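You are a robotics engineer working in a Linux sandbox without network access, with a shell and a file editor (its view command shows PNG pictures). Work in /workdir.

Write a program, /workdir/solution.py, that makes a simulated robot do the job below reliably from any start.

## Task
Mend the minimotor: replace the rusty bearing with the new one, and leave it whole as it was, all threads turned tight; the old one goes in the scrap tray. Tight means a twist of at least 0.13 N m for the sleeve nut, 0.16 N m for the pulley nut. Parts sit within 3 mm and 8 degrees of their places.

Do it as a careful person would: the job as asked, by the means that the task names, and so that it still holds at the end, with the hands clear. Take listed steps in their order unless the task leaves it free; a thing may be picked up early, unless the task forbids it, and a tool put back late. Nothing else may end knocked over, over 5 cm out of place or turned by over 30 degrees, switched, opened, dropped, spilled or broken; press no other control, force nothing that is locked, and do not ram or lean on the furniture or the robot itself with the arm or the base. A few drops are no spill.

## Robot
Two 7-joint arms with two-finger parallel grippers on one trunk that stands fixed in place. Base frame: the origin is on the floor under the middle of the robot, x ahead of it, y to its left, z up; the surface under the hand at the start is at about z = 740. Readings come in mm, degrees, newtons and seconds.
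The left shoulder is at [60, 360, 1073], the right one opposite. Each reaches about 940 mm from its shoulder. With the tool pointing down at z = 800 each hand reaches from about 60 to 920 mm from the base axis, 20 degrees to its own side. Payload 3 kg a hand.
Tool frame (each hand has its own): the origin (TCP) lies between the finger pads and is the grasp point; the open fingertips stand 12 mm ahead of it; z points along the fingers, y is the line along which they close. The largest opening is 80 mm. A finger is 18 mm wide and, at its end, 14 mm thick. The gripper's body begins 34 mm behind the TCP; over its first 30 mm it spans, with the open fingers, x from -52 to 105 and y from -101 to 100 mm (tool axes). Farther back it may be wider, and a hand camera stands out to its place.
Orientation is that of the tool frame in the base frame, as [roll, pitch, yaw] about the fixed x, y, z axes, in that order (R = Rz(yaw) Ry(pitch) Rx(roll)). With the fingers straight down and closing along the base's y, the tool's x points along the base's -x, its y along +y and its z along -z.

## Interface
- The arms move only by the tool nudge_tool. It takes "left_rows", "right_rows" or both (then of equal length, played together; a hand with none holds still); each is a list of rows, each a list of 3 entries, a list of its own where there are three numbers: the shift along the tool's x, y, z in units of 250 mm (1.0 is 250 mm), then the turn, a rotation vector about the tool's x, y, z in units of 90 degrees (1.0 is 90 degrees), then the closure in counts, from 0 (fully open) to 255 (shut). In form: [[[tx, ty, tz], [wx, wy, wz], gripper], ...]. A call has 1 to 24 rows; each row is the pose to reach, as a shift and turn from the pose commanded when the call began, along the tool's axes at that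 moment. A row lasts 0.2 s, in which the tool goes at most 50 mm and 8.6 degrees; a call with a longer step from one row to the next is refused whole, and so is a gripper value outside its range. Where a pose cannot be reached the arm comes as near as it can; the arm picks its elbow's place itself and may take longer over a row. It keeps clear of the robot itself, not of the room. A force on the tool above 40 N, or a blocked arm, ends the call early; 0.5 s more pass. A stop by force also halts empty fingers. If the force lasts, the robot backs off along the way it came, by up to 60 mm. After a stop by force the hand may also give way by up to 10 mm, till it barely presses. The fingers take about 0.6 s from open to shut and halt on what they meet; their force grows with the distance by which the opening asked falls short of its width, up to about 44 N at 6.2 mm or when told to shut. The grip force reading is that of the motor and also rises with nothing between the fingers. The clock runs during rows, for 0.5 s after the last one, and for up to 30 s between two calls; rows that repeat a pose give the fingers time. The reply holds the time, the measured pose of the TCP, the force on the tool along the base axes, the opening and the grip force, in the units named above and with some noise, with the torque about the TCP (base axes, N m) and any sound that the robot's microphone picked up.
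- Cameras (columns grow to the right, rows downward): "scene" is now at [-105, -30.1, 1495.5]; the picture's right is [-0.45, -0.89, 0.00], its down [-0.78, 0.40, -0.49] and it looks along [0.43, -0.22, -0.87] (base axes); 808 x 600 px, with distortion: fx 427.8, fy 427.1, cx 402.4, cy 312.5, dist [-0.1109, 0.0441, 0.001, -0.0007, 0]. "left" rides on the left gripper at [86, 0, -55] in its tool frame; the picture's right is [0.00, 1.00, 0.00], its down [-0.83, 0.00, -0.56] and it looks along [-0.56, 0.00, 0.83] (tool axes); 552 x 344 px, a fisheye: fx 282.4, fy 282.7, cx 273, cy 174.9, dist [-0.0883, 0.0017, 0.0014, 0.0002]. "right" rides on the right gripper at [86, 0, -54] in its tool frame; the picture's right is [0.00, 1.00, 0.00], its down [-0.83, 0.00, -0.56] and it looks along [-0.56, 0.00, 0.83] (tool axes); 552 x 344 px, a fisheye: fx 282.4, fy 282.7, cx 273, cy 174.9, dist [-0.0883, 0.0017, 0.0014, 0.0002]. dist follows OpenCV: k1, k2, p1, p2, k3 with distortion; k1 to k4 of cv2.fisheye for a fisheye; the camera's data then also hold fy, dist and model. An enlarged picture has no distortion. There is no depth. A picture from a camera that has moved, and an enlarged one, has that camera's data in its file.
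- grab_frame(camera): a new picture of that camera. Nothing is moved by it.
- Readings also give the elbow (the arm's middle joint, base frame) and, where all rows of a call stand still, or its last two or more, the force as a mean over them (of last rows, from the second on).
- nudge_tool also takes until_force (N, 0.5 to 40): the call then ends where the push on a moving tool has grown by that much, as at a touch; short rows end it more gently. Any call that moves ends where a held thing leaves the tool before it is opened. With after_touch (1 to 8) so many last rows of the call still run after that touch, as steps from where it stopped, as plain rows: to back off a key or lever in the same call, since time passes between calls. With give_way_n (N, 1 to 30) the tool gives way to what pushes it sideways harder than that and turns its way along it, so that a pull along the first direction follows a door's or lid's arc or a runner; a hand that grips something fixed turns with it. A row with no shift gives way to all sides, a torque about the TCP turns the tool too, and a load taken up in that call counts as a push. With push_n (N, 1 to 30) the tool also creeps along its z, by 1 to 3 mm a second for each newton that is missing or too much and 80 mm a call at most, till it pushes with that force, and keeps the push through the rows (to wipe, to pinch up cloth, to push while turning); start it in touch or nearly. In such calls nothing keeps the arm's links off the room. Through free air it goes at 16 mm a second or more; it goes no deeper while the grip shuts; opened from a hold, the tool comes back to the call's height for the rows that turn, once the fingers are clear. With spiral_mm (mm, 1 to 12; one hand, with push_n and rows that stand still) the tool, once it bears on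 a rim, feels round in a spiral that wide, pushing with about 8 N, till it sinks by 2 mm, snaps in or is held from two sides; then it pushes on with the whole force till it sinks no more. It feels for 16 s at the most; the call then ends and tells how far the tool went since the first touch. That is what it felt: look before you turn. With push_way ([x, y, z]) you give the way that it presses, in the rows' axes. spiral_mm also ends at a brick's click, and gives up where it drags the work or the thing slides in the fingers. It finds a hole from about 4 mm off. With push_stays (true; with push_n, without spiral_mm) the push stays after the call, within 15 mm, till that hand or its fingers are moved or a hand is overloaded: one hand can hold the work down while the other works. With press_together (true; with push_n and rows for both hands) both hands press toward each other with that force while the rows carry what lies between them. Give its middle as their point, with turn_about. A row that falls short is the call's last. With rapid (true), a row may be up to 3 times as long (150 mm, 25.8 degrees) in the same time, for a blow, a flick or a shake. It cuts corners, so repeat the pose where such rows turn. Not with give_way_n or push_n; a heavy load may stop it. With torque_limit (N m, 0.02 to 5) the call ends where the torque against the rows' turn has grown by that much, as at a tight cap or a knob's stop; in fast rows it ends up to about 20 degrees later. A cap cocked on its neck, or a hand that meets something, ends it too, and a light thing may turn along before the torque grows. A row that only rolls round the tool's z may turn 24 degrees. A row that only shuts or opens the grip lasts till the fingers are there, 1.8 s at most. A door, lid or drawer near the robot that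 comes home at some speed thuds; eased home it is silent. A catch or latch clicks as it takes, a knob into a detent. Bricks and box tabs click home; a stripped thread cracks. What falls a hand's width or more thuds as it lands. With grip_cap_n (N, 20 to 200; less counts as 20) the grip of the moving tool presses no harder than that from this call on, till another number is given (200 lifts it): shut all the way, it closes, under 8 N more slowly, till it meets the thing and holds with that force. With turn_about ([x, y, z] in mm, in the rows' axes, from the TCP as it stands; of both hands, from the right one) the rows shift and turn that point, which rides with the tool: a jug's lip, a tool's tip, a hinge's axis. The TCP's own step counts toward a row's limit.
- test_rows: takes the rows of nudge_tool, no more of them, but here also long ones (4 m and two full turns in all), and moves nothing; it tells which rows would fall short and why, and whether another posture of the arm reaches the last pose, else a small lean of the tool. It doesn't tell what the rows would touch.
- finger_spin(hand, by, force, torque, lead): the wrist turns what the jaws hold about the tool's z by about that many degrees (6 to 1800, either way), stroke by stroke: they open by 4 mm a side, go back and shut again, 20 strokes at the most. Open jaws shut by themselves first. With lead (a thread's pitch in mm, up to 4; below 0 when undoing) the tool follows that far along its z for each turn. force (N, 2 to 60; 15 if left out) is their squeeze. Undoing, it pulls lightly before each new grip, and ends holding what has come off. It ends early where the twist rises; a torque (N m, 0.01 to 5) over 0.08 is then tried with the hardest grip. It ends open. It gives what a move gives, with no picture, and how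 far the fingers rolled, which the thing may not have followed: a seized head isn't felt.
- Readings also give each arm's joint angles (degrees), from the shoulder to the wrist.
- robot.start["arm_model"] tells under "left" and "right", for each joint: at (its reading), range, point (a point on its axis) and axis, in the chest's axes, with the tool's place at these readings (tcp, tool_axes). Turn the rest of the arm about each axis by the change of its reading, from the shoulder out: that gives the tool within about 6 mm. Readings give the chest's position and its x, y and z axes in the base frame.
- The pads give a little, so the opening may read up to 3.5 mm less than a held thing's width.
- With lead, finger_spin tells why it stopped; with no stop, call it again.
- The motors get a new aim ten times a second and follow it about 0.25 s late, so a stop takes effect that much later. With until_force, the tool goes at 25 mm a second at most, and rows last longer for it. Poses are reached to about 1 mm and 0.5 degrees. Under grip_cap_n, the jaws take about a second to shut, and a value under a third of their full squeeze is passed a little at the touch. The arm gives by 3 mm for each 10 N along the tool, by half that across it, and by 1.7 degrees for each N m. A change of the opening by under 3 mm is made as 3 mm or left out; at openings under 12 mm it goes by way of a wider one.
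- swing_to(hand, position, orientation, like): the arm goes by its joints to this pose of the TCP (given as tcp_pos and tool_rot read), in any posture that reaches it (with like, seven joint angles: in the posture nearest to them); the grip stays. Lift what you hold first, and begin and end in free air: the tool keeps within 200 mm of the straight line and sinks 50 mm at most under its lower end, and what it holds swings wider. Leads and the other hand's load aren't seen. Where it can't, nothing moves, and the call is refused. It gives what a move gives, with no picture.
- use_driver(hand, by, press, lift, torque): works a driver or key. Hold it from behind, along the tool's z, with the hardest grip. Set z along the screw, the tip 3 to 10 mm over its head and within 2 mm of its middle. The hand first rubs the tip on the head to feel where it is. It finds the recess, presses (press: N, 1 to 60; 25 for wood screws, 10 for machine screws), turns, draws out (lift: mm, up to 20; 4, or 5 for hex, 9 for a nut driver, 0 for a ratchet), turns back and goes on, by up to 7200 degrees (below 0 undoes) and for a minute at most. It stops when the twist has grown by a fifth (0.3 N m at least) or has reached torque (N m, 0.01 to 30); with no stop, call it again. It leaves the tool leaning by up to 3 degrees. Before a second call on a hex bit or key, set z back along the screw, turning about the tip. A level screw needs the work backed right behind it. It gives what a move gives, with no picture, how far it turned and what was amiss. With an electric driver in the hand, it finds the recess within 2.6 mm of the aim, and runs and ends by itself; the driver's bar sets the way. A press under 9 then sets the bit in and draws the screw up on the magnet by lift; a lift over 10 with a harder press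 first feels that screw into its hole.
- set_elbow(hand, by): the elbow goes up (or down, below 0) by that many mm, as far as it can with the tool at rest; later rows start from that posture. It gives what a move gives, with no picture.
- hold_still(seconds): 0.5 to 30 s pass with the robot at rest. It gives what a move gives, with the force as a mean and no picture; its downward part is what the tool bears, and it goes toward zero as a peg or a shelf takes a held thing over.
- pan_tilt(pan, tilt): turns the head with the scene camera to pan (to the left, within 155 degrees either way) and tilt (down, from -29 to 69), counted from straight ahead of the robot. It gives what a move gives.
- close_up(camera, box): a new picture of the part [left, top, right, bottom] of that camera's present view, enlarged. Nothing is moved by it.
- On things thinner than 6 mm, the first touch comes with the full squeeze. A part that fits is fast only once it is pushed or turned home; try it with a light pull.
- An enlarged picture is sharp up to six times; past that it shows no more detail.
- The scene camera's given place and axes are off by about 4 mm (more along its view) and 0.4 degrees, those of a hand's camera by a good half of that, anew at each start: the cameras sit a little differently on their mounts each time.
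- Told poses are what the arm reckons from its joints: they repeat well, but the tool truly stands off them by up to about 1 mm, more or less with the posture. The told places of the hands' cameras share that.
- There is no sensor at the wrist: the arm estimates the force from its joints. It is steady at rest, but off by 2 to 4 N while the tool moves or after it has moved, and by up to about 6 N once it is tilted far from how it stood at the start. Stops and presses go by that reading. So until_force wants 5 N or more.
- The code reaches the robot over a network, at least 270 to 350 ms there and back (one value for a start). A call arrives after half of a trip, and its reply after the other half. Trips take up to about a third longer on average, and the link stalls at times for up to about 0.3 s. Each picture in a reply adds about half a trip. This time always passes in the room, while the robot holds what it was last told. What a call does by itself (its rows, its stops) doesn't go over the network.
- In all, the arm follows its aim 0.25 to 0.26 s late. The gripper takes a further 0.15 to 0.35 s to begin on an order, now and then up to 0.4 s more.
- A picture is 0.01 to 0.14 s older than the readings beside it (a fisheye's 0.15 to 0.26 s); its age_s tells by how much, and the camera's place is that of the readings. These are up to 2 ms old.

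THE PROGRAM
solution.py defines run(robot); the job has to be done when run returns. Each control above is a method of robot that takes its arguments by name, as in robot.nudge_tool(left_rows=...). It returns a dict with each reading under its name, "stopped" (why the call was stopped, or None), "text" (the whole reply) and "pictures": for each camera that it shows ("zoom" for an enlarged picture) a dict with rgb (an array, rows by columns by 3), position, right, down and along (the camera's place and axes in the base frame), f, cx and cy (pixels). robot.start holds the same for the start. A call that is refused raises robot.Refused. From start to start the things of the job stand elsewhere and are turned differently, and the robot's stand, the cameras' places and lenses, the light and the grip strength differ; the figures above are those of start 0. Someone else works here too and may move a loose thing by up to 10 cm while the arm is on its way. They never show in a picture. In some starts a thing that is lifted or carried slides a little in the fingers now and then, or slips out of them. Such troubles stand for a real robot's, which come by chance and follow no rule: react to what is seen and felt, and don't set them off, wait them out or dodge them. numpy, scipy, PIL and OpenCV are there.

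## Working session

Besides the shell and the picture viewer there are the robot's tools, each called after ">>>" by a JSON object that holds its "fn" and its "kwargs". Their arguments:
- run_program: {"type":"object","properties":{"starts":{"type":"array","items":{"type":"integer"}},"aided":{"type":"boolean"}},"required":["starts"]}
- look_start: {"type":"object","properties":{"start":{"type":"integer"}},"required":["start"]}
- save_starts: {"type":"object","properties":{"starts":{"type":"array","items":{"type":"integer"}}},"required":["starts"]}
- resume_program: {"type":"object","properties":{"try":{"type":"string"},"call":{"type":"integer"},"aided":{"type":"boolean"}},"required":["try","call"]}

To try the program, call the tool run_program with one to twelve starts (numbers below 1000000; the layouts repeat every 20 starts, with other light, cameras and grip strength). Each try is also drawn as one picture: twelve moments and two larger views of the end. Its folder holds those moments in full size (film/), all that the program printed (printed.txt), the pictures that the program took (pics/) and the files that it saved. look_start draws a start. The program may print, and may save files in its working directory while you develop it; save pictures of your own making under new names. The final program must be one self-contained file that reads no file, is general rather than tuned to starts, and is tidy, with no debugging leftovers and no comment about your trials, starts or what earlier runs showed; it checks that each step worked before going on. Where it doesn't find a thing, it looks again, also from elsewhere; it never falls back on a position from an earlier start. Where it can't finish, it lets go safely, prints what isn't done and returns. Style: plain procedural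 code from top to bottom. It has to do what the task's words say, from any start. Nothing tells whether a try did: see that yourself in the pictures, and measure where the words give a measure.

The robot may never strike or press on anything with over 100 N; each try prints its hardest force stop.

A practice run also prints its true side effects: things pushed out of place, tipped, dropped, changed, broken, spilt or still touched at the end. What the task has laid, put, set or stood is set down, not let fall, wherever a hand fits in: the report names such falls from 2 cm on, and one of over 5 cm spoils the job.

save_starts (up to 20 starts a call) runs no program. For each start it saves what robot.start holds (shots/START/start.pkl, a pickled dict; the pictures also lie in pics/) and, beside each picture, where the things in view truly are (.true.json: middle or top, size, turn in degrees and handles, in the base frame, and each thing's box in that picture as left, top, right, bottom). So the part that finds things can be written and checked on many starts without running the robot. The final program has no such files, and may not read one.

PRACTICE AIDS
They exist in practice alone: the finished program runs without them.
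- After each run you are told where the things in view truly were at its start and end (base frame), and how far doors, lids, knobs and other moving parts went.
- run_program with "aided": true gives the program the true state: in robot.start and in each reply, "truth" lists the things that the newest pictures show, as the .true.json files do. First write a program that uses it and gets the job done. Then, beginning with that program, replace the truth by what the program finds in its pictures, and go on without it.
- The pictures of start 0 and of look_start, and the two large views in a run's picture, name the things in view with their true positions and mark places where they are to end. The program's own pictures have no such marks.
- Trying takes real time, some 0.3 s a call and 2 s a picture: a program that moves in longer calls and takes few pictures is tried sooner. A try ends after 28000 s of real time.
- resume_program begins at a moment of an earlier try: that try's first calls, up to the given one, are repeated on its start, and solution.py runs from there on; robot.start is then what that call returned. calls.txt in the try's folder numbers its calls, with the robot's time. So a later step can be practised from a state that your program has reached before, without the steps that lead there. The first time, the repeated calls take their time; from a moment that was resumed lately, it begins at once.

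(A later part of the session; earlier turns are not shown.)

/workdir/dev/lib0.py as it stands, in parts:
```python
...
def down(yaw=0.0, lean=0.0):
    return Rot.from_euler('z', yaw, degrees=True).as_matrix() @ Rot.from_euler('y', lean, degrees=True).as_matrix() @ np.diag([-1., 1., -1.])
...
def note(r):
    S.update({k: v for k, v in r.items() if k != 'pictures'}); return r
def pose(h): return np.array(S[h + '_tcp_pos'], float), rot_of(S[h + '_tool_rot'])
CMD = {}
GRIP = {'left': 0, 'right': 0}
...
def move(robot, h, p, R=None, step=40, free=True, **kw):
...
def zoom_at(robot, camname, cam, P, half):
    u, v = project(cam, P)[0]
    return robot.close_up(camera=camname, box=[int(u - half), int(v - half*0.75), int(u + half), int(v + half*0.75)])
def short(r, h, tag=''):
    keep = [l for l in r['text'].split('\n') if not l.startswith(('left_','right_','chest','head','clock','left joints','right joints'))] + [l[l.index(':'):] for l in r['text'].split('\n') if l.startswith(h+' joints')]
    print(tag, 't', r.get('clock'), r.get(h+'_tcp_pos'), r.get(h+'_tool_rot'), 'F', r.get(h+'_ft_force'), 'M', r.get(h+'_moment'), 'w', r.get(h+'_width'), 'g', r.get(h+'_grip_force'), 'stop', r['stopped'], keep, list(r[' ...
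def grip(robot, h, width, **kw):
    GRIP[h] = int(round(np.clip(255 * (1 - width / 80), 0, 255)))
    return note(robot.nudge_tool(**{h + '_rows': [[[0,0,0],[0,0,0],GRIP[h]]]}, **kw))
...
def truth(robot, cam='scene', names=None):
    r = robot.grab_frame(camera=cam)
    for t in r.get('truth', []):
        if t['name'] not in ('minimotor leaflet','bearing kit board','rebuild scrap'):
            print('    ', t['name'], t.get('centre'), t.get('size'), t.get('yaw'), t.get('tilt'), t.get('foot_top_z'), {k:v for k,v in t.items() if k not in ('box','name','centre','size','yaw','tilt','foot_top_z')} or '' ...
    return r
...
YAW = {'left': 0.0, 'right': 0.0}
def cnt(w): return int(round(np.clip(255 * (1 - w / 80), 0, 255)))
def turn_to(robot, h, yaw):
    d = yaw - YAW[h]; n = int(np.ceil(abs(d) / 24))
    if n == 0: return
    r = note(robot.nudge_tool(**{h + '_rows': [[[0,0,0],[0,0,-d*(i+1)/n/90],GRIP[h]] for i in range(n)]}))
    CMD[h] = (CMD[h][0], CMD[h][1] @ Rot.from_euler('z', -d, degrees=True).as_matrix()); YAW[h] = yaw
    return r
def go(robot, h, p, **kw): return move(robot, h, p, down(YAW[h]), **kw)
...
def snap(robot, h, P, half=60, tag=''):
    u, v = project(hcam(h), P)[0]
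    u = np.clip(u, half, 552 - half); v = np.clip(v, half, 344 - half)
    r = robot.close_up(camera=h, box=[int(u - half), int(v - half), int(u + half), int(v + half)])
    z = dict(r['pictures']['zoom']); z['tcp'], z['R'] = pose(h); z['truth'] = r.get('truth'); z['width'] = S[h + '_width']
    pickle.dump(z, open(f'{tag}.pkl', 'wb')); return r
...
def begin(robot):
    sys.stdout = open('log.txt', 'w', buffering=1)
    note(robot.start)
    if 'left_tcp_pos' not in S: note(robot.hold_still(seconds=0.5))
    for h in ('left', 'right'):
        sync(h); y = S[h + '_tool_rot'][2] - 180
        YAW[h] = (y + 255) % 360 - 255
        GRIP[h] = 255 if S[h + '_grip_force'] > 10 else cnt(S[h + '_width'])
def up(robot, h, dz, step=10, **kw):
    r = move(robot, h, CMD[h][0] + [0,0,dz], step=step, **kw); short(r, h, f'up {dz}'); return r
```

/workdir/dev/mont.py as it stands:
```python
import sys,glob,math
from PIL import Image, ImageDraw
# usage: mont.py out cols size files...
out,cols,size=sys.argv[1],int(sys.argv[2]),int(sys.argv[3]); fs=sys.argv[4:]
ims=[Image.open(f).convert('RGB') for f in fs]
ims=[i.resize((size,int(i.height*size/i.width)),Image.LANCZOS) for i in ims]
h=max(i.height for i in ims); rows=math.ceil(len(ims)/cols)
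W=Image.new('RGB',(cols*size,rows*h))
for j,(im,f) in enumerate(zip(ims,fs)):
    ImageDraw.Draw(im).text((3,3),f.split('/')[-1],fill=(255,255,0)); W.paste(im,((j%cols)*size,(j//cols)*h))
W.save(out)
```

```bash
cd /workdir && cat runs/015_start0/log.txt | cut -c1-250 | grep -v '^strokes'; tail -32 runs/015_start0/calls.txt | tr '\n' ';'; python3 dev/mont.py view/a.png 4 450 $(ls runs/015_start0/pics/*zoom.png | tail -10)
```

```text
up -18 t 284.4 [362.2, 125.7, 793.1] [-180.0, 0.1, -179.9] F [1.8, 1.4, 2.3] M [-0.22, 0.13, 0.01] w 18.6 g 44.4 stop stopped in row 6 (left hand): the force on the tool changed by as much as was asked; the commanded pose now lies on the row's line, 
 t 285.6 [362.2, 125.7, 793.1] [-180.0, 0.1, -179.9] F [1.7, 1.6, 2.6] M [-0.22, 0.13, 0.01] w 31.6 g 0.0 stop None ['stops so far: 1, the hardest at 40 N', ': [300.0, -130.0]'] []
up 25 t 287.1 [362.0, 125.4, 818.2] [-180.0, 0.1, -179.9] F [2.0, -0.2, 1.6] M [0.01, 0.24, 0.02] w 31.6 g 0.0 stop None ['stops so far: 1, the hardest at 40 N', ': [290.0, -80.0]'] []
     sleeve nut [362.0, 126.0, 773.0] [20.0, 20.0, 32.0] -46.0 0 [757.0, 789.0] 
     sleeve nut [455.0, -49.0, 885.0] [20.0, 20.0, 32.0] -89.0 0 [869.0, 901.0] 
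up -10.5 t 299.6 [453.4, -49.9, 904.7] [-179.9, 0.2, 29.9] F [0.1, -0.9, 2.7] M [0.09, -0.13, 0.04] w 28.6 g 0.1 stop None ['stops so far: 1, the hardest at 40 N', ': [140.0, -220.0]'] []
     sleeve nut [362.0, 126.0, 773.0] [20.0, 20.0, 32.0] -46.0 0 [757.0, 789.0] 
     sleeve nut [455.0, -49.0, 889.0] [20.0, 20.0, 32.0] 44.0 0 [873.0, 905.0] 
     sleeve nut [362.0, 126.0, 773.0] [20.0, 20.0, 32.0] -46.0 0 [757.0, 789.0] 
     sleeve nut [455.0, -49.0, 890.0] [20.0, 20.0, 32.0] -75.0 0 [874.0, 906.0] 
     sleeve nut [362.0, 126.0, 773.0] [20.0, 20.0, 32.0] -46.0 0 [757.0, 789.0] 
     sleeve nut [455.0, -49.0, 890.0] [20.0, 20.0, 32.0] 166.0 0 [874.0, 906.0] 
 t 377.9 [453.5, -49.7, 909.5] [-179.8, 0.0, 29.8] F [1.5, 0.1, 0.2] M [-0.16, 0.15, 0.04] w 18.6 g 44.0 stop None ['stops so far: 1, the hardest at 40 N', ': [140.0, -220.0]'] []
up 6 t 379.3 [453.5, -49.3, 915.5] [-179.8, -0.1, 29.8] F [0.4, -0.4, -0.9] M [-0.03, 0.12, -0.11] w 18.6 g 43.9 stop None ['stops so far: 1, the hardest at 40 N', ': [140.0, -220.0]'] []
up 55 t 382.4 [453.1, -49.7, 970.8] [-179.8, -0.1, 29.8] F [1.5, 0.5, 0.4] M [-0.08, 0.14, -0.05] w 18.6 g 44.0 stop None ['stops so far: 1, the hardest at 40 N', ': [140.0, -220.0]'] []
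     sleeve nut [362.0, 126.0, 773.0] [20.0, 20.0, 32.0] -46.0 0 [757.0, 789.0] 
     sleeve nut [453.0, -50.0, 950.0] [20.0, 20.0, 32.0] -44.0 0 [934.0, 966.0] 
     sleeve nut [362.0, 126.0, 773.0] [20.0, 20.0, 32.0] -46.0 0 [757.0, 789.0] 
     sleeve nut [361.0, 178.0, 795.0] [20.0, 20.0, 32.0] -44.0 0 [779.0, 811.0] 
up -23 t 395.1 [361.2, 177.7, 804.4] [-179.8, -0.1, 179.9] F [1.8, 1.0, 1.8] M [-0.08, 0.11, -0.05] w 18.6 g 43.8 stop stopped in row 5 (left hand): the force on the tool changed by as much as was asked; the commanded pose now lies on the row's line,
 t 396.5 [361.2, 177.7, 804.4] [-179.8, -0.1, -180.0] F [1.8, 1.1, 2.1] M [-0.11, 0.12, -0.06] w 31.6 g 0.0 stop None ['stops so far: 1, the hardest at 40 N', ': [290.0, -140.0]'] []
up 25 t 398.0 [361.7, 177.5, 829.6] [-179.7, -0.1, -180.0] F [0.8, 1.0, 1.3] M [-0.2, 0.12, -0.05] w 31.6 g 0.1 stop None ['stops so far: 1, the hardest at 40 N', ': [240.0, -80.0]'] []
     sleeve nut [362.0, 126.0, 773.0] [20.0, 20.0, 32.0] -46.0 0 [757.0, 789.0] 
     sleeve nut [340.0, 186.0, 767.0] [20.0, 20.0, 32.0] -111.0 90 [754.0, 779.0] 
up -19 t 415.5 [453.8, -4.1, 885.4] [179.8, -41.9, -134.9] F [2.1, -0.6, 2.1] M [0.09, -0.04, -0.11] w 59.6 g 0.0 stop None ['stops so far: 1, the hardest at 40 N', ': [320.0, -70.0]'] []
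 t 420.5 [453.9, -4.0, 885.5] [-180.0, -41.9, -134.9] F [2.2, -1.1, 2.3] M [0.05, -0.09, -0.1] w 49.6 g 44.0 stop None ['stops so far: 1, the hardest at 40 N', ': [320.0, -70.0]'] []
up 6 t 422.0 [453.9, -4.1, 891.8] [-180.0, -41.9, -134.9] F [3.0, 0.2, -2.5] M [-0.07, 0.13, -0.12] w 49.6 g 44.0 stop None ['stops so far: 1, the hardest at 40 N', ': [320.0, -70.0]'] []
     end shield [454.0, -4.0, 878.0] [112.0, 112.0, 32.0] -90.0 0 [861.0, 894.0] 
     new bearing [338.0, -190.0, 763.0] [40.0, 40.0, 12.0] 171.0 0 [757.0, 769.0] 
     rusty bearing [455.0, -4.0, 871.0] [40.0, 40.0, 12.0] -90.0 0 [865.0, 877.0] 
     minimotor body [467.0, -4.0, 846.0] [112.0, 136.0, 179.0] -90.0 0 [757.0, 936.0] 
up 10 t 424.3 [453.2, -4.5, 901.9] [-180.0, -41.9, -134.9] F [2.0, 0.0, -1.9] M [-0.05, 0.07, -0.08] w 49.6 g 44.1 stop None ['stops so far: 1, the hardest at 40 N', ': [320.0, -70.0]'] []
     end shield [454.0, -4.0, 888.0] [112.0, 112.0, 32.0] -90.0 0 [872.0, 904.0] 
     new bearing [338.0, -190.0, 763.0] [40.0, 40.0, 12.0] 171.0 0 [757.0, 769.0] 
     rusty bearing [455.0, -4.0, 871.0] [40.0, 40.0, 12.0] -90.0 0 [865.0, 877.0] 
     minimotor body [467.0, -4.0, 846.0] [112.0, 136.0, 179.0] -90.0 0 [757.0, 936.0] 
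up 80 t 428.9 [453.7, -4.2, 981.4] [-180.0, -41.9, -134.9] F [2.8, 0.6, -2.1] M [-0.08, 0.09, -0.1] w 49.6 g 43.6 stop None ['stops so far: 1, the hardest at 40 N', ': [260.0, -60.0]'] []
     end shield [454.0, -4.0, 967.0] [112.0, 112.0, 32.0] -90.0 0 [951.0, 983.0] 
     new bearing [338.0, -190.0, 763.0] [40.0, 40.0, 12.0] 171.0 0 [757.0, 769.0] 
     rusty bearing [455.0, -4.0, 871.0] [40.0, 40.0, 12.0] -90.0 0 [865.0, 877.0] 
     minimotor body [467.0, -4.0, 846.0] [112.0, 136.0, 179.0] -90.0 0 [757.0, 936.0] 
     end shield [484.0, 161.0, 967.0] [112.0, 112.0, 32.0] -90.0 0 [951.0, 983.0] 
     shaft collar [514.0, 275.0, 763.0] [24.0, 24.0, 12.0] -2.0 0 [757.0, 769.0] 
     drive pulley [435.0, 275.0, 769.0] [56.0, 56.0, 24.0] -90.0 0 [757.0, 781.0] 
     new bearing [338.0, -190.0, 763.0] [40.0, 40.0, 12.0] 171.0 0 [757.0, 769.0] 
     sleeve nut [362.0, 126.0, 773.0] [20.0, 20.0, 32.0] -46.0 0 [757.0, 789.0] 
     sleeve nut [340.0, 186.0, 767.0] [20.0, 20.0, 32.0] -111.0 90 [754.0, 779.0] 
     pulley nut [352.0, 238.0, 768.0] [28.0, 28.0, 14.0] 69.0 39 [752.0, 785.0] 
     rusty bearing [455.0, -4.0, 871.0] [40.0, 40.0, 12.0] -90.0 0 [865.0, 877.0] 
     minimotor body [467.0, -4.0, 846.0] [112.0, 136.0, 179.0] -90.0 0 [757.0, 936.0] 
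     scrap tray [450.0, -260.0, 768.0] [100.0, 120.0, 22.0] -90.0 0 [757.0, 779.0] 
     crumpled work shirt [679.0, 482.0, 786.0] None None None None {'corners': [[577.0, 386.0, 755.0], [774.0, 401.0, 745.0], [796.0, 527.0, 750.0], [593.0, 569.0, 808.0]], 'top_z': 881.0, 'own_corners': [[636.0, 383.0, 742.0], [655.0, 415.0, 741.0],
183 395.1 s nudge_tool;184 396.5 s nudge_tool;185 398.0 s nudge_tool;186 399.3 s nudge_tool;187 399.6 s close_up;188 400.1 s grab_frame;189 401.9 s nudge_tool;190 403.4 s nudge_tool;191 405.8 s nudge_tool;192 406.8 s nudge_tool;193 408.1 s nudge_tool;194 408.4 s close_up;195 411.6 s nudge_tool;196 412.8 s nudge_tool;197 413.1 s close_up;198 415.5 s nudge_tool;199 416.7 s nudge_tool;200 417.1 s close_up;201 417.6 s grab_frame;202 418.2 s close_up;203 420.5 s nudge_tool;204 422.0 s nudge_tool;205 422.3 s grab_frame;206 424.3 s nudge_tool;207 424.7 s grab_frame;208 428.9 s nudge_tool;209 430.1 s nudge_tool;210 430.5 s close_up;211 430.9 s grab_frame;212 432.9 s nudge_tool;213 433.3 s grab_frame;214 433.8 s close_up;
```

View /workdir/view/a.png

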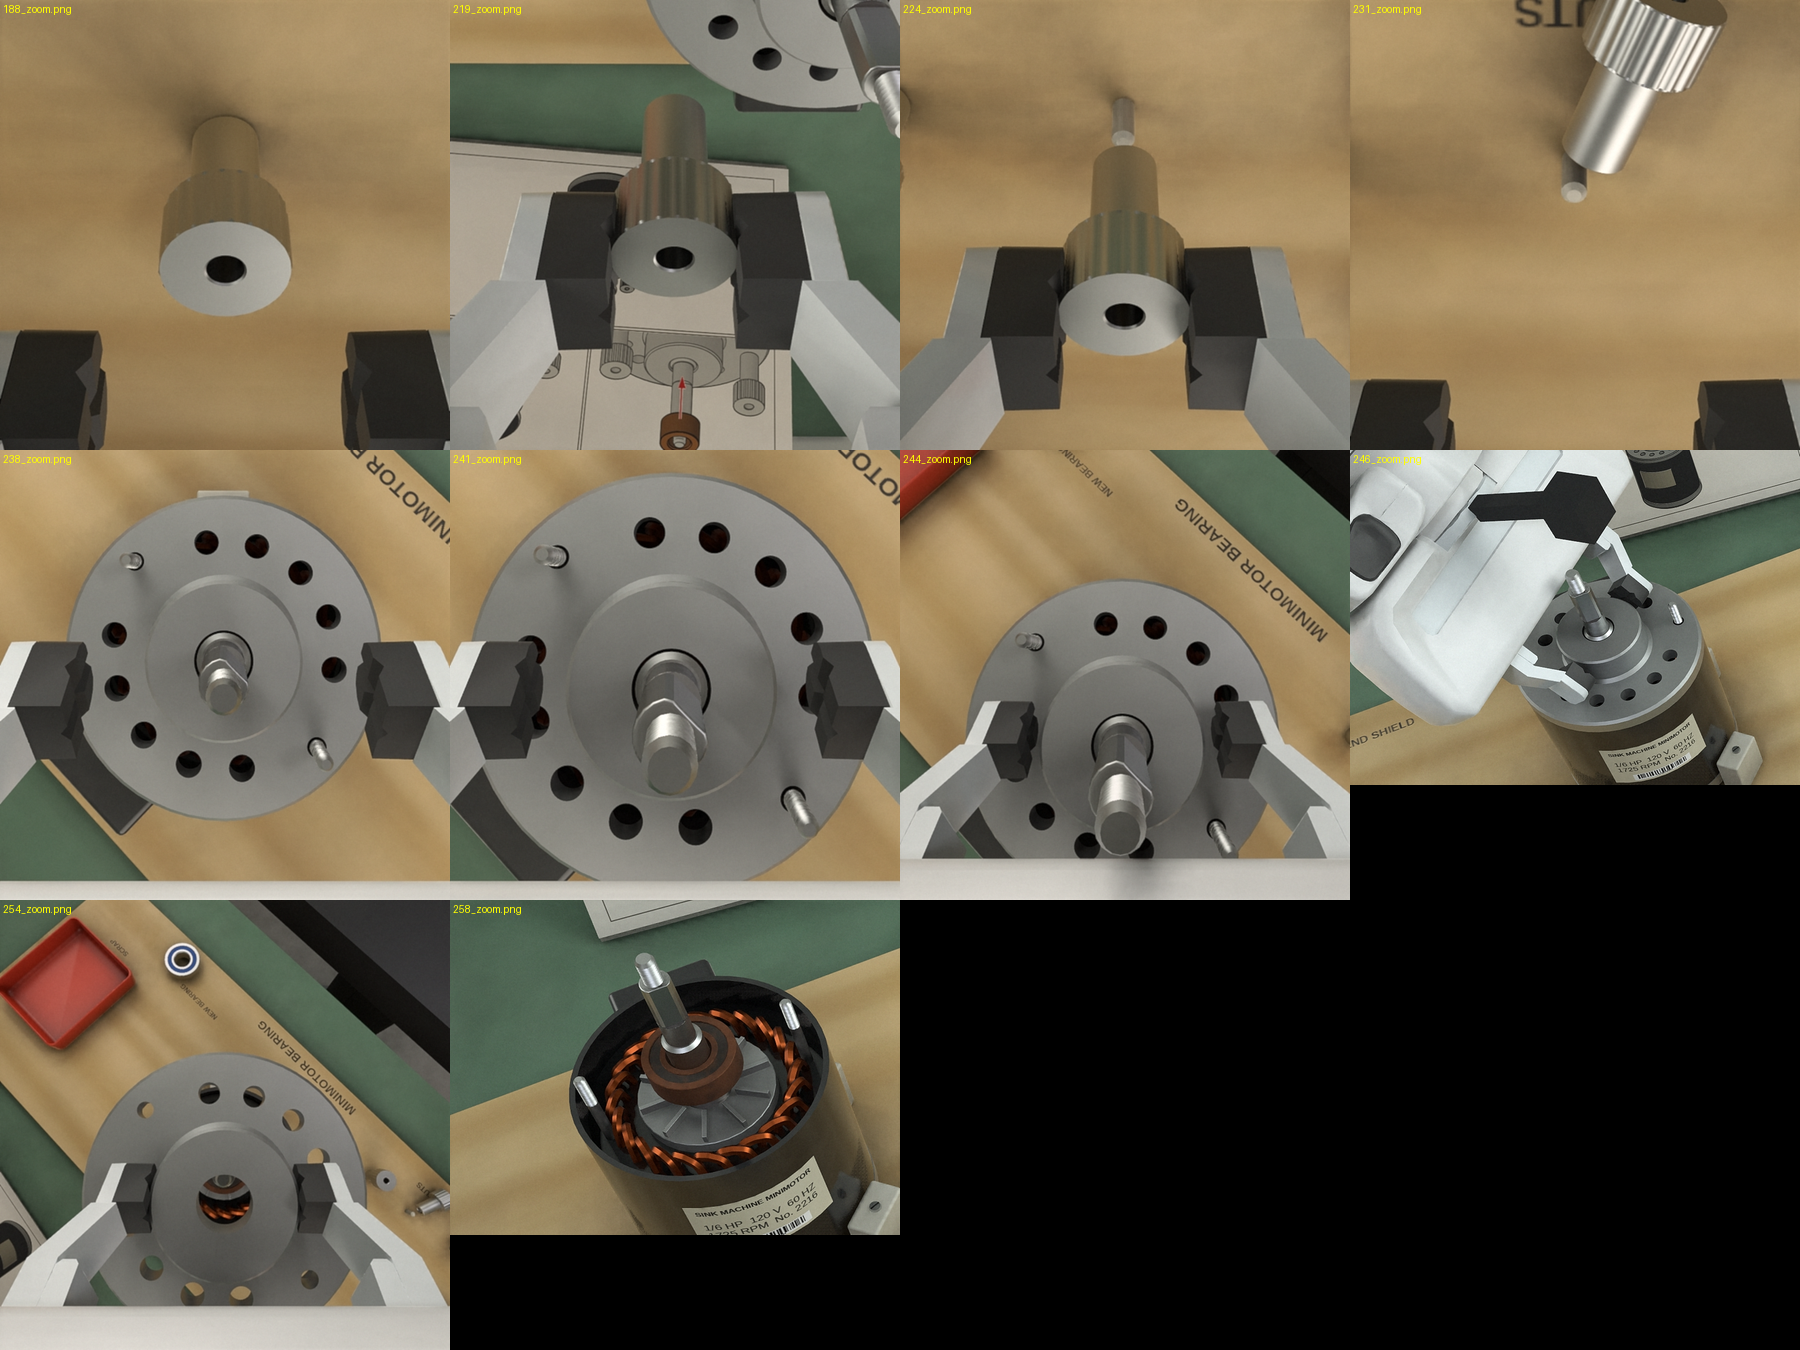

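```bash
cd /workdir
cat dev/lib0.py > solution.py && cat >> solution.py <<'EOF'

def settle(robot,h,n=2):
    return note(robot.nudge_tool(**{h + '_rows': [[[0,0,0],[0,0,0],GRIP[h]]]*n}))
def run(robot):
    begin(robot); h='left'
    M = np.array([453.5,-4.3,0]); at = lambda x,y,z: M + [x,y,z]
    R = down(45,42)
    move(robot,h,at(30,165,800),R); up(robot,h,-16,step=3,until_force=6); short(grip(robot,h,62),h); up(robot,h,80); settle(robot,h); snap(robot,h,at(30,165,780),110,'shield_parked'); truth(robot,h,['shield'])
    move(robot,h,at(0,330,1050),down(0,0))
    h='right'; M = np.array([455,-4,0]); R = down(-45,42); GRIP[h]=cnt(52)
    move(robot,h,at(0,-100,1050),down(-45,0)); move(robot,h,at(0,0,1000),R); settle(robot,h); snap(robot,h,at(0,0,870),80,'open0')
    move(robot,h,at(0,0,945),R); settle(robot,h); snap(robot,h,at(0,0,870),110,'open1')
    move(robot,h,at(0,0,900),R,step=4,until_force=8); short(S|{'pictures':{}},h)
    up(robot,h,-21,step=3,until_force=8); settle(robot,h); snap(robot,h,at(0,0,880),140,'old_at')
    r = robot.grab_frame(camera='scene'); zoom_at(robot,'scene',r['pictures']['scene'],at(0,0,900),70)
    short(grip(robot,h,0),h)
    up(robot,h,6,step=2,until_force=20); truth(robot,h,['body','bearing'])
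    up(robot,h,10,step=2,until_force=20); truth(robot,h,['body','bearing'])
    up(robot,h,70,step=5,until_force=12); settle(robot,h); snap(robot,h,pose(h)[0]-[0,0,10],100,'held_old'); truth(robot,h,['body','bearing'])
    move(robot,h,[450,-260,CMD[h][0][2]],R)
    r = truth(robot,'scene'); zoom_at(robot,'scene',r['pictures']['scene'],at(0,0,870),50)
    move(robot,h,[450,-260,800],R); up(robot,h,-28,step=3,until_force=6); truth(robot,h,['tray','bearing']); r = robot.grab_frame(camera='scene'); zoom_at(robot,'scene',r['pictures']['scene'],[450,-260,790],70)
    short(grip(robot,h,52),h); up(robot,h,70); snap(robot,h,[450,-260,770],150,'old_in_tray'); truth(robot,h,['tray','bearing'])
    R = down(-90,42)
    move(robot,h,[338,-190,850],R); settle(robot,h); snap(robot,h,[338,-190,765],70,'new_lying'); move(robot,h,[338,-190,790],R); up(robot,h,-19,step=3,until_force=6)
    short(grip(robot,h,0),h); up(robot,h,30); settle(robot,h); snap(robot,h,pose(h)[0]-[0,0,10],100,'held_new'); truth(robot,h,['bearing'])
    move(robot,h,[338,-190,970],R); R = down(-45,42); move(robot,h,at(0,0,970),R); move(robot,h,at(0,0,955),R); settle(robot,h); snap(robot,h,at(0,0,930),150,'new_over_shaft'); truth(robot,h,['bearing'])
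EOF
```

```text
(no output)
```

>>> {"fn": "resume_program", "kwargs": {"try": "015_start0", "call": 212, "aided": true}}

```text
start 0: the program ran to its end; ended at 509 s after 58 calls; force stops 1, the hardest at 40 N; side effects: rebuild bearing is still touched; picture: runs/016_start0/film.png
truly, at the start (base frame, mm): end shield middle [455.0, -5.0, 871.0], turned -90.0 degrees; drive pulley middle [455.0, -5.0, 911.0], turned -90.0 degrees; new bearing middle [338.0, -190.0, 763.0], turned 171.0 degrees; sleeve nut middle [455.0, 40.0, 885.0], turned -90.0 degrees; sleeve nut middle [455.0, -50.0, 885.0], turned -90.0 degrees; pulley nut middle [455.0, -5.0, 931.0], turned -90.0 degrees; rebuild scrap top [450.0, -260.0, 761.0], turned -90.0 degrees; minimotor leaflet middle [742.0, -201.0, 873.0], turned -96.0 degrees; minimotor body middle [467.0, -5.0, 846.0], turned -90.0 degrees; scrap tray middle [450.0, -260.0, 768.0], turned -90.0 degrees; bearing kit board middle [445.0, -5.0, 763.0], turned -90.0 degrees
truly, at the end (base frame, mm): end shield middle [483.0, 160.0, 773.0], turned -90.0 degrees; shaft collar middle [514.0, 275.0, 763.0], turned -2.0 degrees; drive pulley middle [435.0, 275.0, 769.0], turned -90.0 degrees; new bearing middle [455.0, -4.0, 946.0], turned -144.0 degrees; sleeve nut middle [362.0, 126.0, 773.0], turned -46.0 degrees; sleeve nut middle [340.0, 186.0, 767.0], turned -111.0 degrees; pulley nut middle [352.0, 238.0, 768.0], turned 69.0 degrees; rusty bearing middle [451.0, -260.0, 767.0], turned -90.0 degrees; rebuild scrap top [450.0, -260.0, 761.0], turned -90.0 degrees; minimotor body middle [467.0, -4.0, 846.0], turned -90.0 degrees; bearing kit board middle [445.0, -5.0, 763.0], turned -90.0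 degrees; scrap tray middle [450.0, -260.0, 768.0], turned -90.0 degrees; minimotor leaflet middle [742.0, -201.0, 873.0], turned -96.0 degrees; crumpled work shirt middle [679.0, 482.0, 786.0], its own corners (two of the hem, then the upper outer ends) [[636.0, 383.0, 742.0], [655.0, 415.0, 741.0], [719.0, 385.0, 771.0], [705.0, 386.0, 744.0]], the middle of its top edge [700.0, 540.0, 819.0], 13% lying open
```

```bash
cd /workdir && cat runs/016_start0/log.txt | cut -c1-250 | grep -v '^strokes' | grep -v -e sleeve -e pulley -e collar -e shirt; tail -59 runs/016_start0/calls.txt | sed 's/nudge_tool/n/' | tr '\n' ';'; python3 dev/mont.py view/a.png 4 450 $(ls runs/016_start0/pics/*zoom.png | tail -12)
```

```text
up -16 t 436.9 [483.2, 159.8, 787.5] [180.0, -42.2, -135.1] F [1.9, 0.9, -0.7] M [-0.17, -0.02, 0.06] w 49.6 g 43.6 stop stopped in row 6 (left hand): the force on the tool changed by as much as was asked; the commanded pose now lies on the row's lin
 t 438.4 [483.3, 159.8, 787.5] [180.0, -42.2, -135.1] F [1.9, 0.9, 1.9] M [-0.17, -0.02, 0.07] w 61.6 g 0.0 stop None ['stops so far: 1, the hardest at 40 N', ': [300.0, -100.0]'] []
up 80 t 440.8 [482.7, 159.9, 867.2] [179.9, -42.1, -135.0] F [2.7, -1.1, 0.6] M [0.06, 0.07, -0.26] w 61.6 g 0.1 stop None ['stops so far: 1, the hardest at 40 N', ': [310.0, -90.0]'] []
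     end shield [483.0, 160.0, 773.0] [112.0, 112.0, 32.0] -90.0 0 [757.0, 789.0] 
 t 457.9 [454.5, -3.6, 900.0] [-179.8, -42.1, 134.9] F [1.7, 2.3, 0.1] M [0.11, 0.21, 0.57] w 52.0 g 0.1 stop None ['stops so far: 1, the hardest at 40 N', ': [70.0, -320.0]'] []
up -21 t 460.1 [454.5, -3.9, 878.7] [-179.8, -42.1, 134.9] F [2.5, 2.4, 1.0] M [-0.02, 0.31, 0.56] w 52.0 g 0.0 stop None ['stops so far: 1, the hardest at 40 N', ': [70.0, -320.0]'] []
 t 464.8 [454.5, -4.0, 878.8] [-179.8, -42.1, 134.9] F [2.6, 2.2, 1.3] M [-0.04, 0.29, 0.57] w 39.1 g 43.9 stop None ['stops so far: 1, the hardest at 40 N', ': [70.0, -320.0]'] []
up 6 t 466.2 [454.6, -3.8, 885.2] [-179.8, -42.1, 135.0] F [2.2, 0.6, -0.7] M [0.17, 0.16, 0.38] w 39.1 g 43.6 stop None ['heard: pop', 'stops so far: 1, the hardest at 40 N', ': [70.0, -320.0]'] []
     new bearing [338.0, -190.0, 763.0] [40.0, 40.0, 12.0] 171.0 0 [757.0, 769.0] 
     rusty bearing [455.0, -4.0, 878.0] [40.0, 40.0, 12.0] -90.0 0 [872.0, 884.0] 
     minimotor body [467.0, -4.0, 846.0] [112.0, 136.0, 179.0] -90.0 0 [757.0, 936.0] 
up 10 t 468.7 [454.9, -3.7, 895.3] [-179.8, -42.1, 134.9] F [0.9, 2.1, -1.6] M [0.06, 0.16, 0.27] w 39.1 g 44.1 stop None ['stops so far: 1, the hardest at 40 N', ': [70.0, -320.0]'] []
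     new bearing [338.0, -190.0, 763.0] [40.0, 40.0, 12.0] 171.0 0 [757.0, 769.0] 
     rusty bearing [455.0, -4.0, 887.0] [40.0, 40.0, 12.0] -90.0 0 [881.0, 893.0] 
     minimotor body [467.0, -4.0, 846.0] [112.0, 136.0, 179.0] -90.0 0 [757.0, 936.0] 
up 70 t 472.8 [455.0, -4.3, 965.2] [-179.8, -42.1, 135.0] F [1.4, 1.6, -2.2] M [0.18, 0.25, 0.27] w 39.1 g 43.4 stop None ['stops so far: 1, the hardest at 40 N', ': [70.0, -260.0]'] []
     new bearing [338.0, -190.0, 763.0] [40.0, 40.0, 12.0] 171.0 0 [757.0, 769.0] 
     rusty bearing [455.0, -5.0, 957.0] [40.0, 40.0, 12.0] -90.0 0 [951.0, 963.0] 
     minimotor body [467.0, -4.0, 846.0] [112.0, 136.0, 179.0] -90.0 0 [757.0, 936.0] 
     end shield [483.0, 160.0, 773.0] [112.0, 112.0, 32.0] -90.0 0 [757.0, 789.0] 
     new bearing [338.0, -190.0, 763.0] [40.0, 40.0, 12.0] 171.0 0 [757.0, 769.0] 
     rusty bearing [450.0, -261.0, 958.0] [40.0, 40.0, 12.0] -90.0 0 [952.0, 964.0] 
     scrap tray [450.0, -260.0, 768.0] [100.0, 120.0, 22.0] -90.0 0 [757.0, 779.0] 
     minimotor body [467.0, -4.0, 846.0] [112.0, 136.0, 179.0] -90.0 0 [757.0, 936.0] 
     shop towel [696.0, -533.0, 756.0] None None None None {'corners': [[592.0, -496.0, 741.0], [597.0, -639.0, 741.0], [762.0, -596.0, 752.0], [716.0, -425.0, 741.0]], 'top_z': 796.0, 'own_corners': [[722.0, -554.0, 741.0], [756.0, -466.0, 772.0], [
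up -28 t 482.6 [450.0, -259.6, 780.3] [-179.8, -42.0, 135.0] F [2.9, 1.7, -0.3] M [0.12, 0.19, 0.39] w 39.1 g 43.9 stop stopped in row 9 (right hand): the force on the tool changed by as much as was asked; the commanded pose now lies on the row's lin
     new bearing [338.0, -190.0, 763.0] [40.0, 40.0, 12.0] 171.0 0 [757.0, 769.0] 
     rusty bearing [451.0, -260.0, 773.0] [40.0, 40.0, 12.0] -90.0 0 [767.0, 779.0] 
     scrap tray [450.0, -260.0, 768.0] [100.0, 120.0, 22.0] -90.0 0 [757.0, 779.0] 
 t 485.6 [450.1, -259.6, 780.4] [-179.8, -42.0, 135.0] F [2.9, 1.5, 0.0] M [0.13, 0.22, 0.39] w 52.1 g 0.2 stop None ['stops so far: 1, the hardest at 40 N', ': [100.0, -290.0]'] []
up 70 t 487.9 [449.0, -259.9, 850.1] [-179.8, -42.0, 135.0] F [1.4, 1.2, -1.1] M [0.18, 0.11, 0.28] w 52.1 g 0.2 stop None ['stops so far: 1, the hardest at 40 N', ': [100.0, -240.0]'] []
     new bearing [338.0, -190.0, 763.0] [40.0, 40.0, 12.0] 171.0 0 [757.0, 769.0] 
     rusty bearing [451.0, -260.0, 767.0] [40.0, 40.0, 12.0] -90.0 0 [761.0, 773.0] 
     scrap tray [450.0, -260.0, 768.0] [100.0, 120.0, 22.0] -90.0 0 [757.0, 779.0] 
up -19 t 496.2 [338.8, -189.5, 772.4] [179.9, -42.2, 90.0] F [2.3, 0.7, 1.9] M [0.02, 0.06, 0.16] w 52.1 g 0.0 stop stopped in row 7 (right hand): the force on the tool passed its limit at 40 N (the readings are from after the stop); the commanded po
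 t 498.1 [338.7, -189.6, 772.2] [179.9, -42.2, 89.9] F [2.1, 1.2, 2.1] M [-0.02, 0.05, 0.16] w 38.8 g 44.2 stop None ['stops so far: 2, the hardest at 40 N', ': [110.0, -210.0]'] []
up 30 t 499.5 [338.2, -189.5, 801.9] [179.9, -42.2, 89.9] F [3.1, 0.5, -1.6] M [0.12, 0.12, 0.25] w 38.8 g 44.3 stop None ['stops so far: 2, the hardest at 40 N', ': [100.0, -220.0]'] []
     new bearing [338.0, -190.0, 793.0] [40.0, 40.0, 12.0] 171.0 0 [787.0, 799.0] 
     rusty bearing [451.0, -260.0, 767.0] [40.0, 40.0, 12.0] -90.0 0 [761.0, 773.0] 
     new bearing [455.0, -4.0, 946.0] [40.0, 40.0, 12.0] -144.0 0 [940.0, 952.0] 
     rusty bearing [451.0, -260.0, 767.0] [40.0, 40.0, 12.0] -90.0 0 [761.0, 773.0] 
212 432.9 s n;213 434.8 s n;214 436.9 s n;215 438.4 s n;216 440.8 s n;217 442.0 s n;218 442.4 s close_up;219 442.8 s grab_frame;220 445.5 s n;221 447.7 s n;222 449.9 s n;223 451.2 s n;224 451.5 s close_up;225 452.9 s n;226 454.1 s n;227 454.5 s close_up;228 457.9 s n;229 460.1 s n;230 461.4 s n;231 461.7 s close_up;232 462.1 s grab_frame;233 462.7 s close_up;234 464.8 s n;235 466.2 s n;236 466.6 s grab_frame;237 468.7 s n;238 469.0 s grab_frame;239 472.8 s n;240 474.0 s n;241 474.3 s close_up;242 474.8 s grab_frame;243 477.1 s n;244 477.5 s grab_frame;245 478.0 s close_up;246 480.0 s n;247 482.6 s n;248 483.0 s grab_frame;249 483.4 s grab_frame;250 483.9 s close_up;251 485.6 s n;252 487.9 s n;253 488.2 s close_up;254 488.7 s grab_frame;255 490.8 s n;256 492.1 s n;257 492.4 s close_up;258 493.7 s n;259 496.2 s n;260 498.1 s n;261 499.5 s n;262 500.8 s n;263 501.1 s close_up;264 501.6 s grab_frame;265 503.9 s n;266 505.9 s n;267 506.9 s n;268 508.2 s n;269 508.5 s close_up;270 509.0 s grab_frame;
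```

View /workdir/view/a.png

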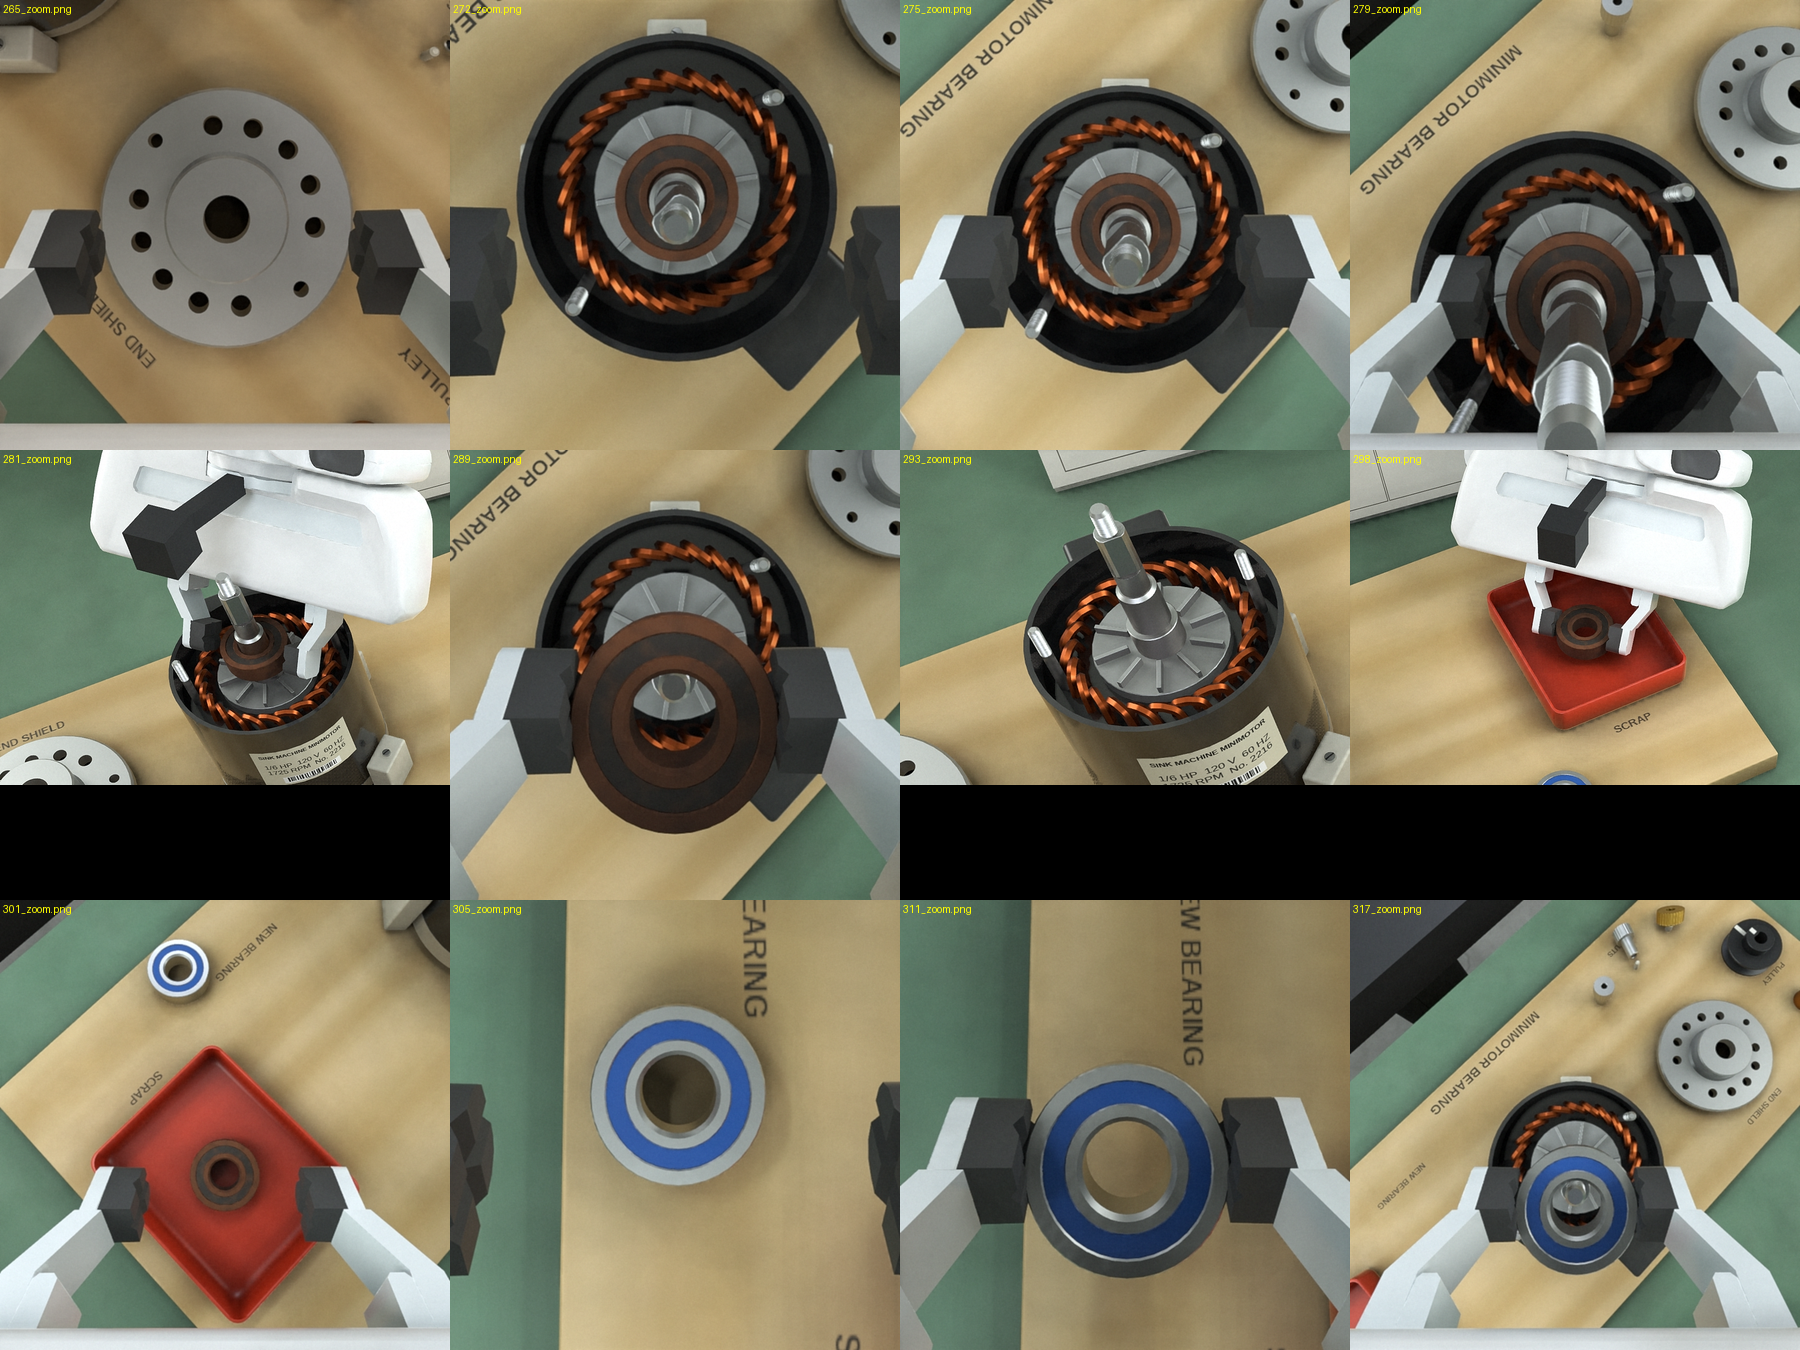

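```bash
cd /workdir
cat dev/lib0.py > solution.py && cat >> solution.py <<'EOF'

def settle(robot,h,n=2):
    return note(robot.nudge_tool(**{h + '_rows': [[[0,0,0],[0,0,0],GRIP[h]]]*n}))
def run(robot):
    begin(robot); h='right'
    M = np.array([454.7,-3.9,0]); at = lambda x,y,z: M + [x,y,z]
    R = down(-45,42); move(robot,h,at(0,0,955),R)
    up(robot,h,-45,step=4,until_force=7); settle(robot,h); snap(robot,h,at(0,0,890),110,'new_on_shaft')
    up(robot,h,-20,step=2,until_force=7); truth(robot,h,['bearing'])
    for f in (8,8,10,10):
        r=up(robot,h,max(-12, 872-CMD[h][0][2]),step=1.5,until_force=f); truth(robot,h,['bearing']); short(note(robot.hold_still(seconds=0.5)),h)
        if 'click' in r['text']: break
    short(grip(robot,h,52),h); up(robot,h,80); settle(robot,h); snap(robot,h,at(0,0,870),80,'new_seated'); truth(robot,h,['bearing','body'])
    move(robot,h,at(0,-330,1050),down(0,0))
    h='left'; M = np.array([453.5,-4.3,0]); R = down(45,42); GRIP[h]=cnt(60)
    move(robot,h,at(30,165,950),R); move(robot,h,[483,159.8,800],R); up(robot,h,-12,step=3,until_force=6); short(grip(robot,h,0),h)
    up(robot,h,30); move(robot,h,at(30,165,985),R); move(robot,h,[453.9,-4.1,985],R); settle(robot,h); snap(robot,h,pose(h)[0]-[0,0,10],150,'held_shield'); truth(robot,h,['shield','body'])
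    up(robot,h,-70,step=4,until_force=7); settle(robot,h); snap(robot,h,pose(h)[0]-[0,0,10],170,'held_shield2'); truth(robot,h,['shield','body'])
    for f in (7,10,10):
        r=up(robot,h,882-CMD[h][0][2],step=2,until_force=f); truth(robot,h,['shield']); short(note(robot.hold_still(seconds=0.5)),h)
    short(grip(robot,h,60),h); up(robot,h,80); truth(robot,h,['shield','body'])
    move(robot,h,at(-92,130,965),down(0,0)); YAW[h]=0; GRIP[h]=cnt(32)
    go(robot,h,[362.0,125.7,815]); up(robot,h,-22.5,step=3,until_force=6); short(grip(robot,h,0),h); up(robot,h,25,step=5)
    go(robot,h,at(-92,130,960)); go(robot,h,at(0,45,960)); turn_to(robot,h,-90); go(robot,h,at(0,45,930)); settle(robot,h); snap(robot,h,pose(h)[0]-[0,0,30],90,'sleeve_over_stud'); truth(robot,h,['sleeve','shield'])
EOF
```

```text
(no output)
```

>>> {"fn": "resume_program", "kwargs": {"try": "016_start0", "call": 268, "aided": true}}

```text
start 0: the program ran to its end; ended at 599 s after 62 calls; force stops 1, the hardest at 40 N; side effects: rebuild nut0 is still touched; picture: runs/017_start0/film.png
truly, at the start (base frame, mm): end shield middle [455.0, -5.0, 871.0], turned -90.0 degrees; drive pulley middle [455.0, -5.0, 911.0], turned -90.0 degrees; new bearing middle [338.0, -190.0, 763.0], turned 171.0 degrees; sleeve nut middle [455.0, 40.0, 885.0], turned -90.0 degrees; sleeve nut middle [455.0, -50.0, 885.0], turned -90.0 degrees; pulley nut middle [455.0, -5.0, 931.0], turned -90.0 degrees; rebuild scrap top [450.0, -260.0, 761.0], turned -90.0 degrees; minimotor leaflet middle [742.0, -201.0, 873.0], turned -96.0 degrees; minimotor body middle [467.0, -5.0, 846.0], turned -90.0 degrees; scrap tray middle [450.0, -260.0, 768.0], turned -90.0 degrees; bearing kit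 board middle [445.0, -5.0, 763.0], turned -90.0 degrees
truly, at the end (base frame, mm): end shield middle [455.0, -4.0, 872.0], turned -90.0 degrees; shaft collar middle [514.0, 275.0, 763.0], turned -2.0 degrees; drive pulley middle [435.0, 275.0, 769.0], turned -90.0 degrees; sleeve nut middle [453.0, 40.0, 911.0], turned -135.0 degrees; sleeve nut middle [340.0, 186.0, 767.0], turned -111.0 degrees; pulley nut middle [352.0, 238.0, 768.0], turned 69.0 degrees; rusty bearing middle [451.0, -260.0, 767.0], turned -90.0 degrees; rebuild scrap top [450.0, -260.0, 761.0], turned -90.0 degrees; minimotor body middle [467.0, -4.0, 846.0], turned -90.0 degrees; bearing kit board middle [445.0, -5.0, 763.0], turned -90.0 degrees; scrap tray middle [450.0, -260.0, 768.0], turned -90.0 degrees; minimotor leaflet middle [742.0, -201.0, 873.0], turned -96.0 degrees; shop towel middle [696.0, -533.0, 756.0], its own corners [[722.0, -554.0, 741.0], [756.0, -466.0, 772.0], [716.0, -425.0, 741.0], [597.0, -639.0, 741.0]], 27% lying open
```

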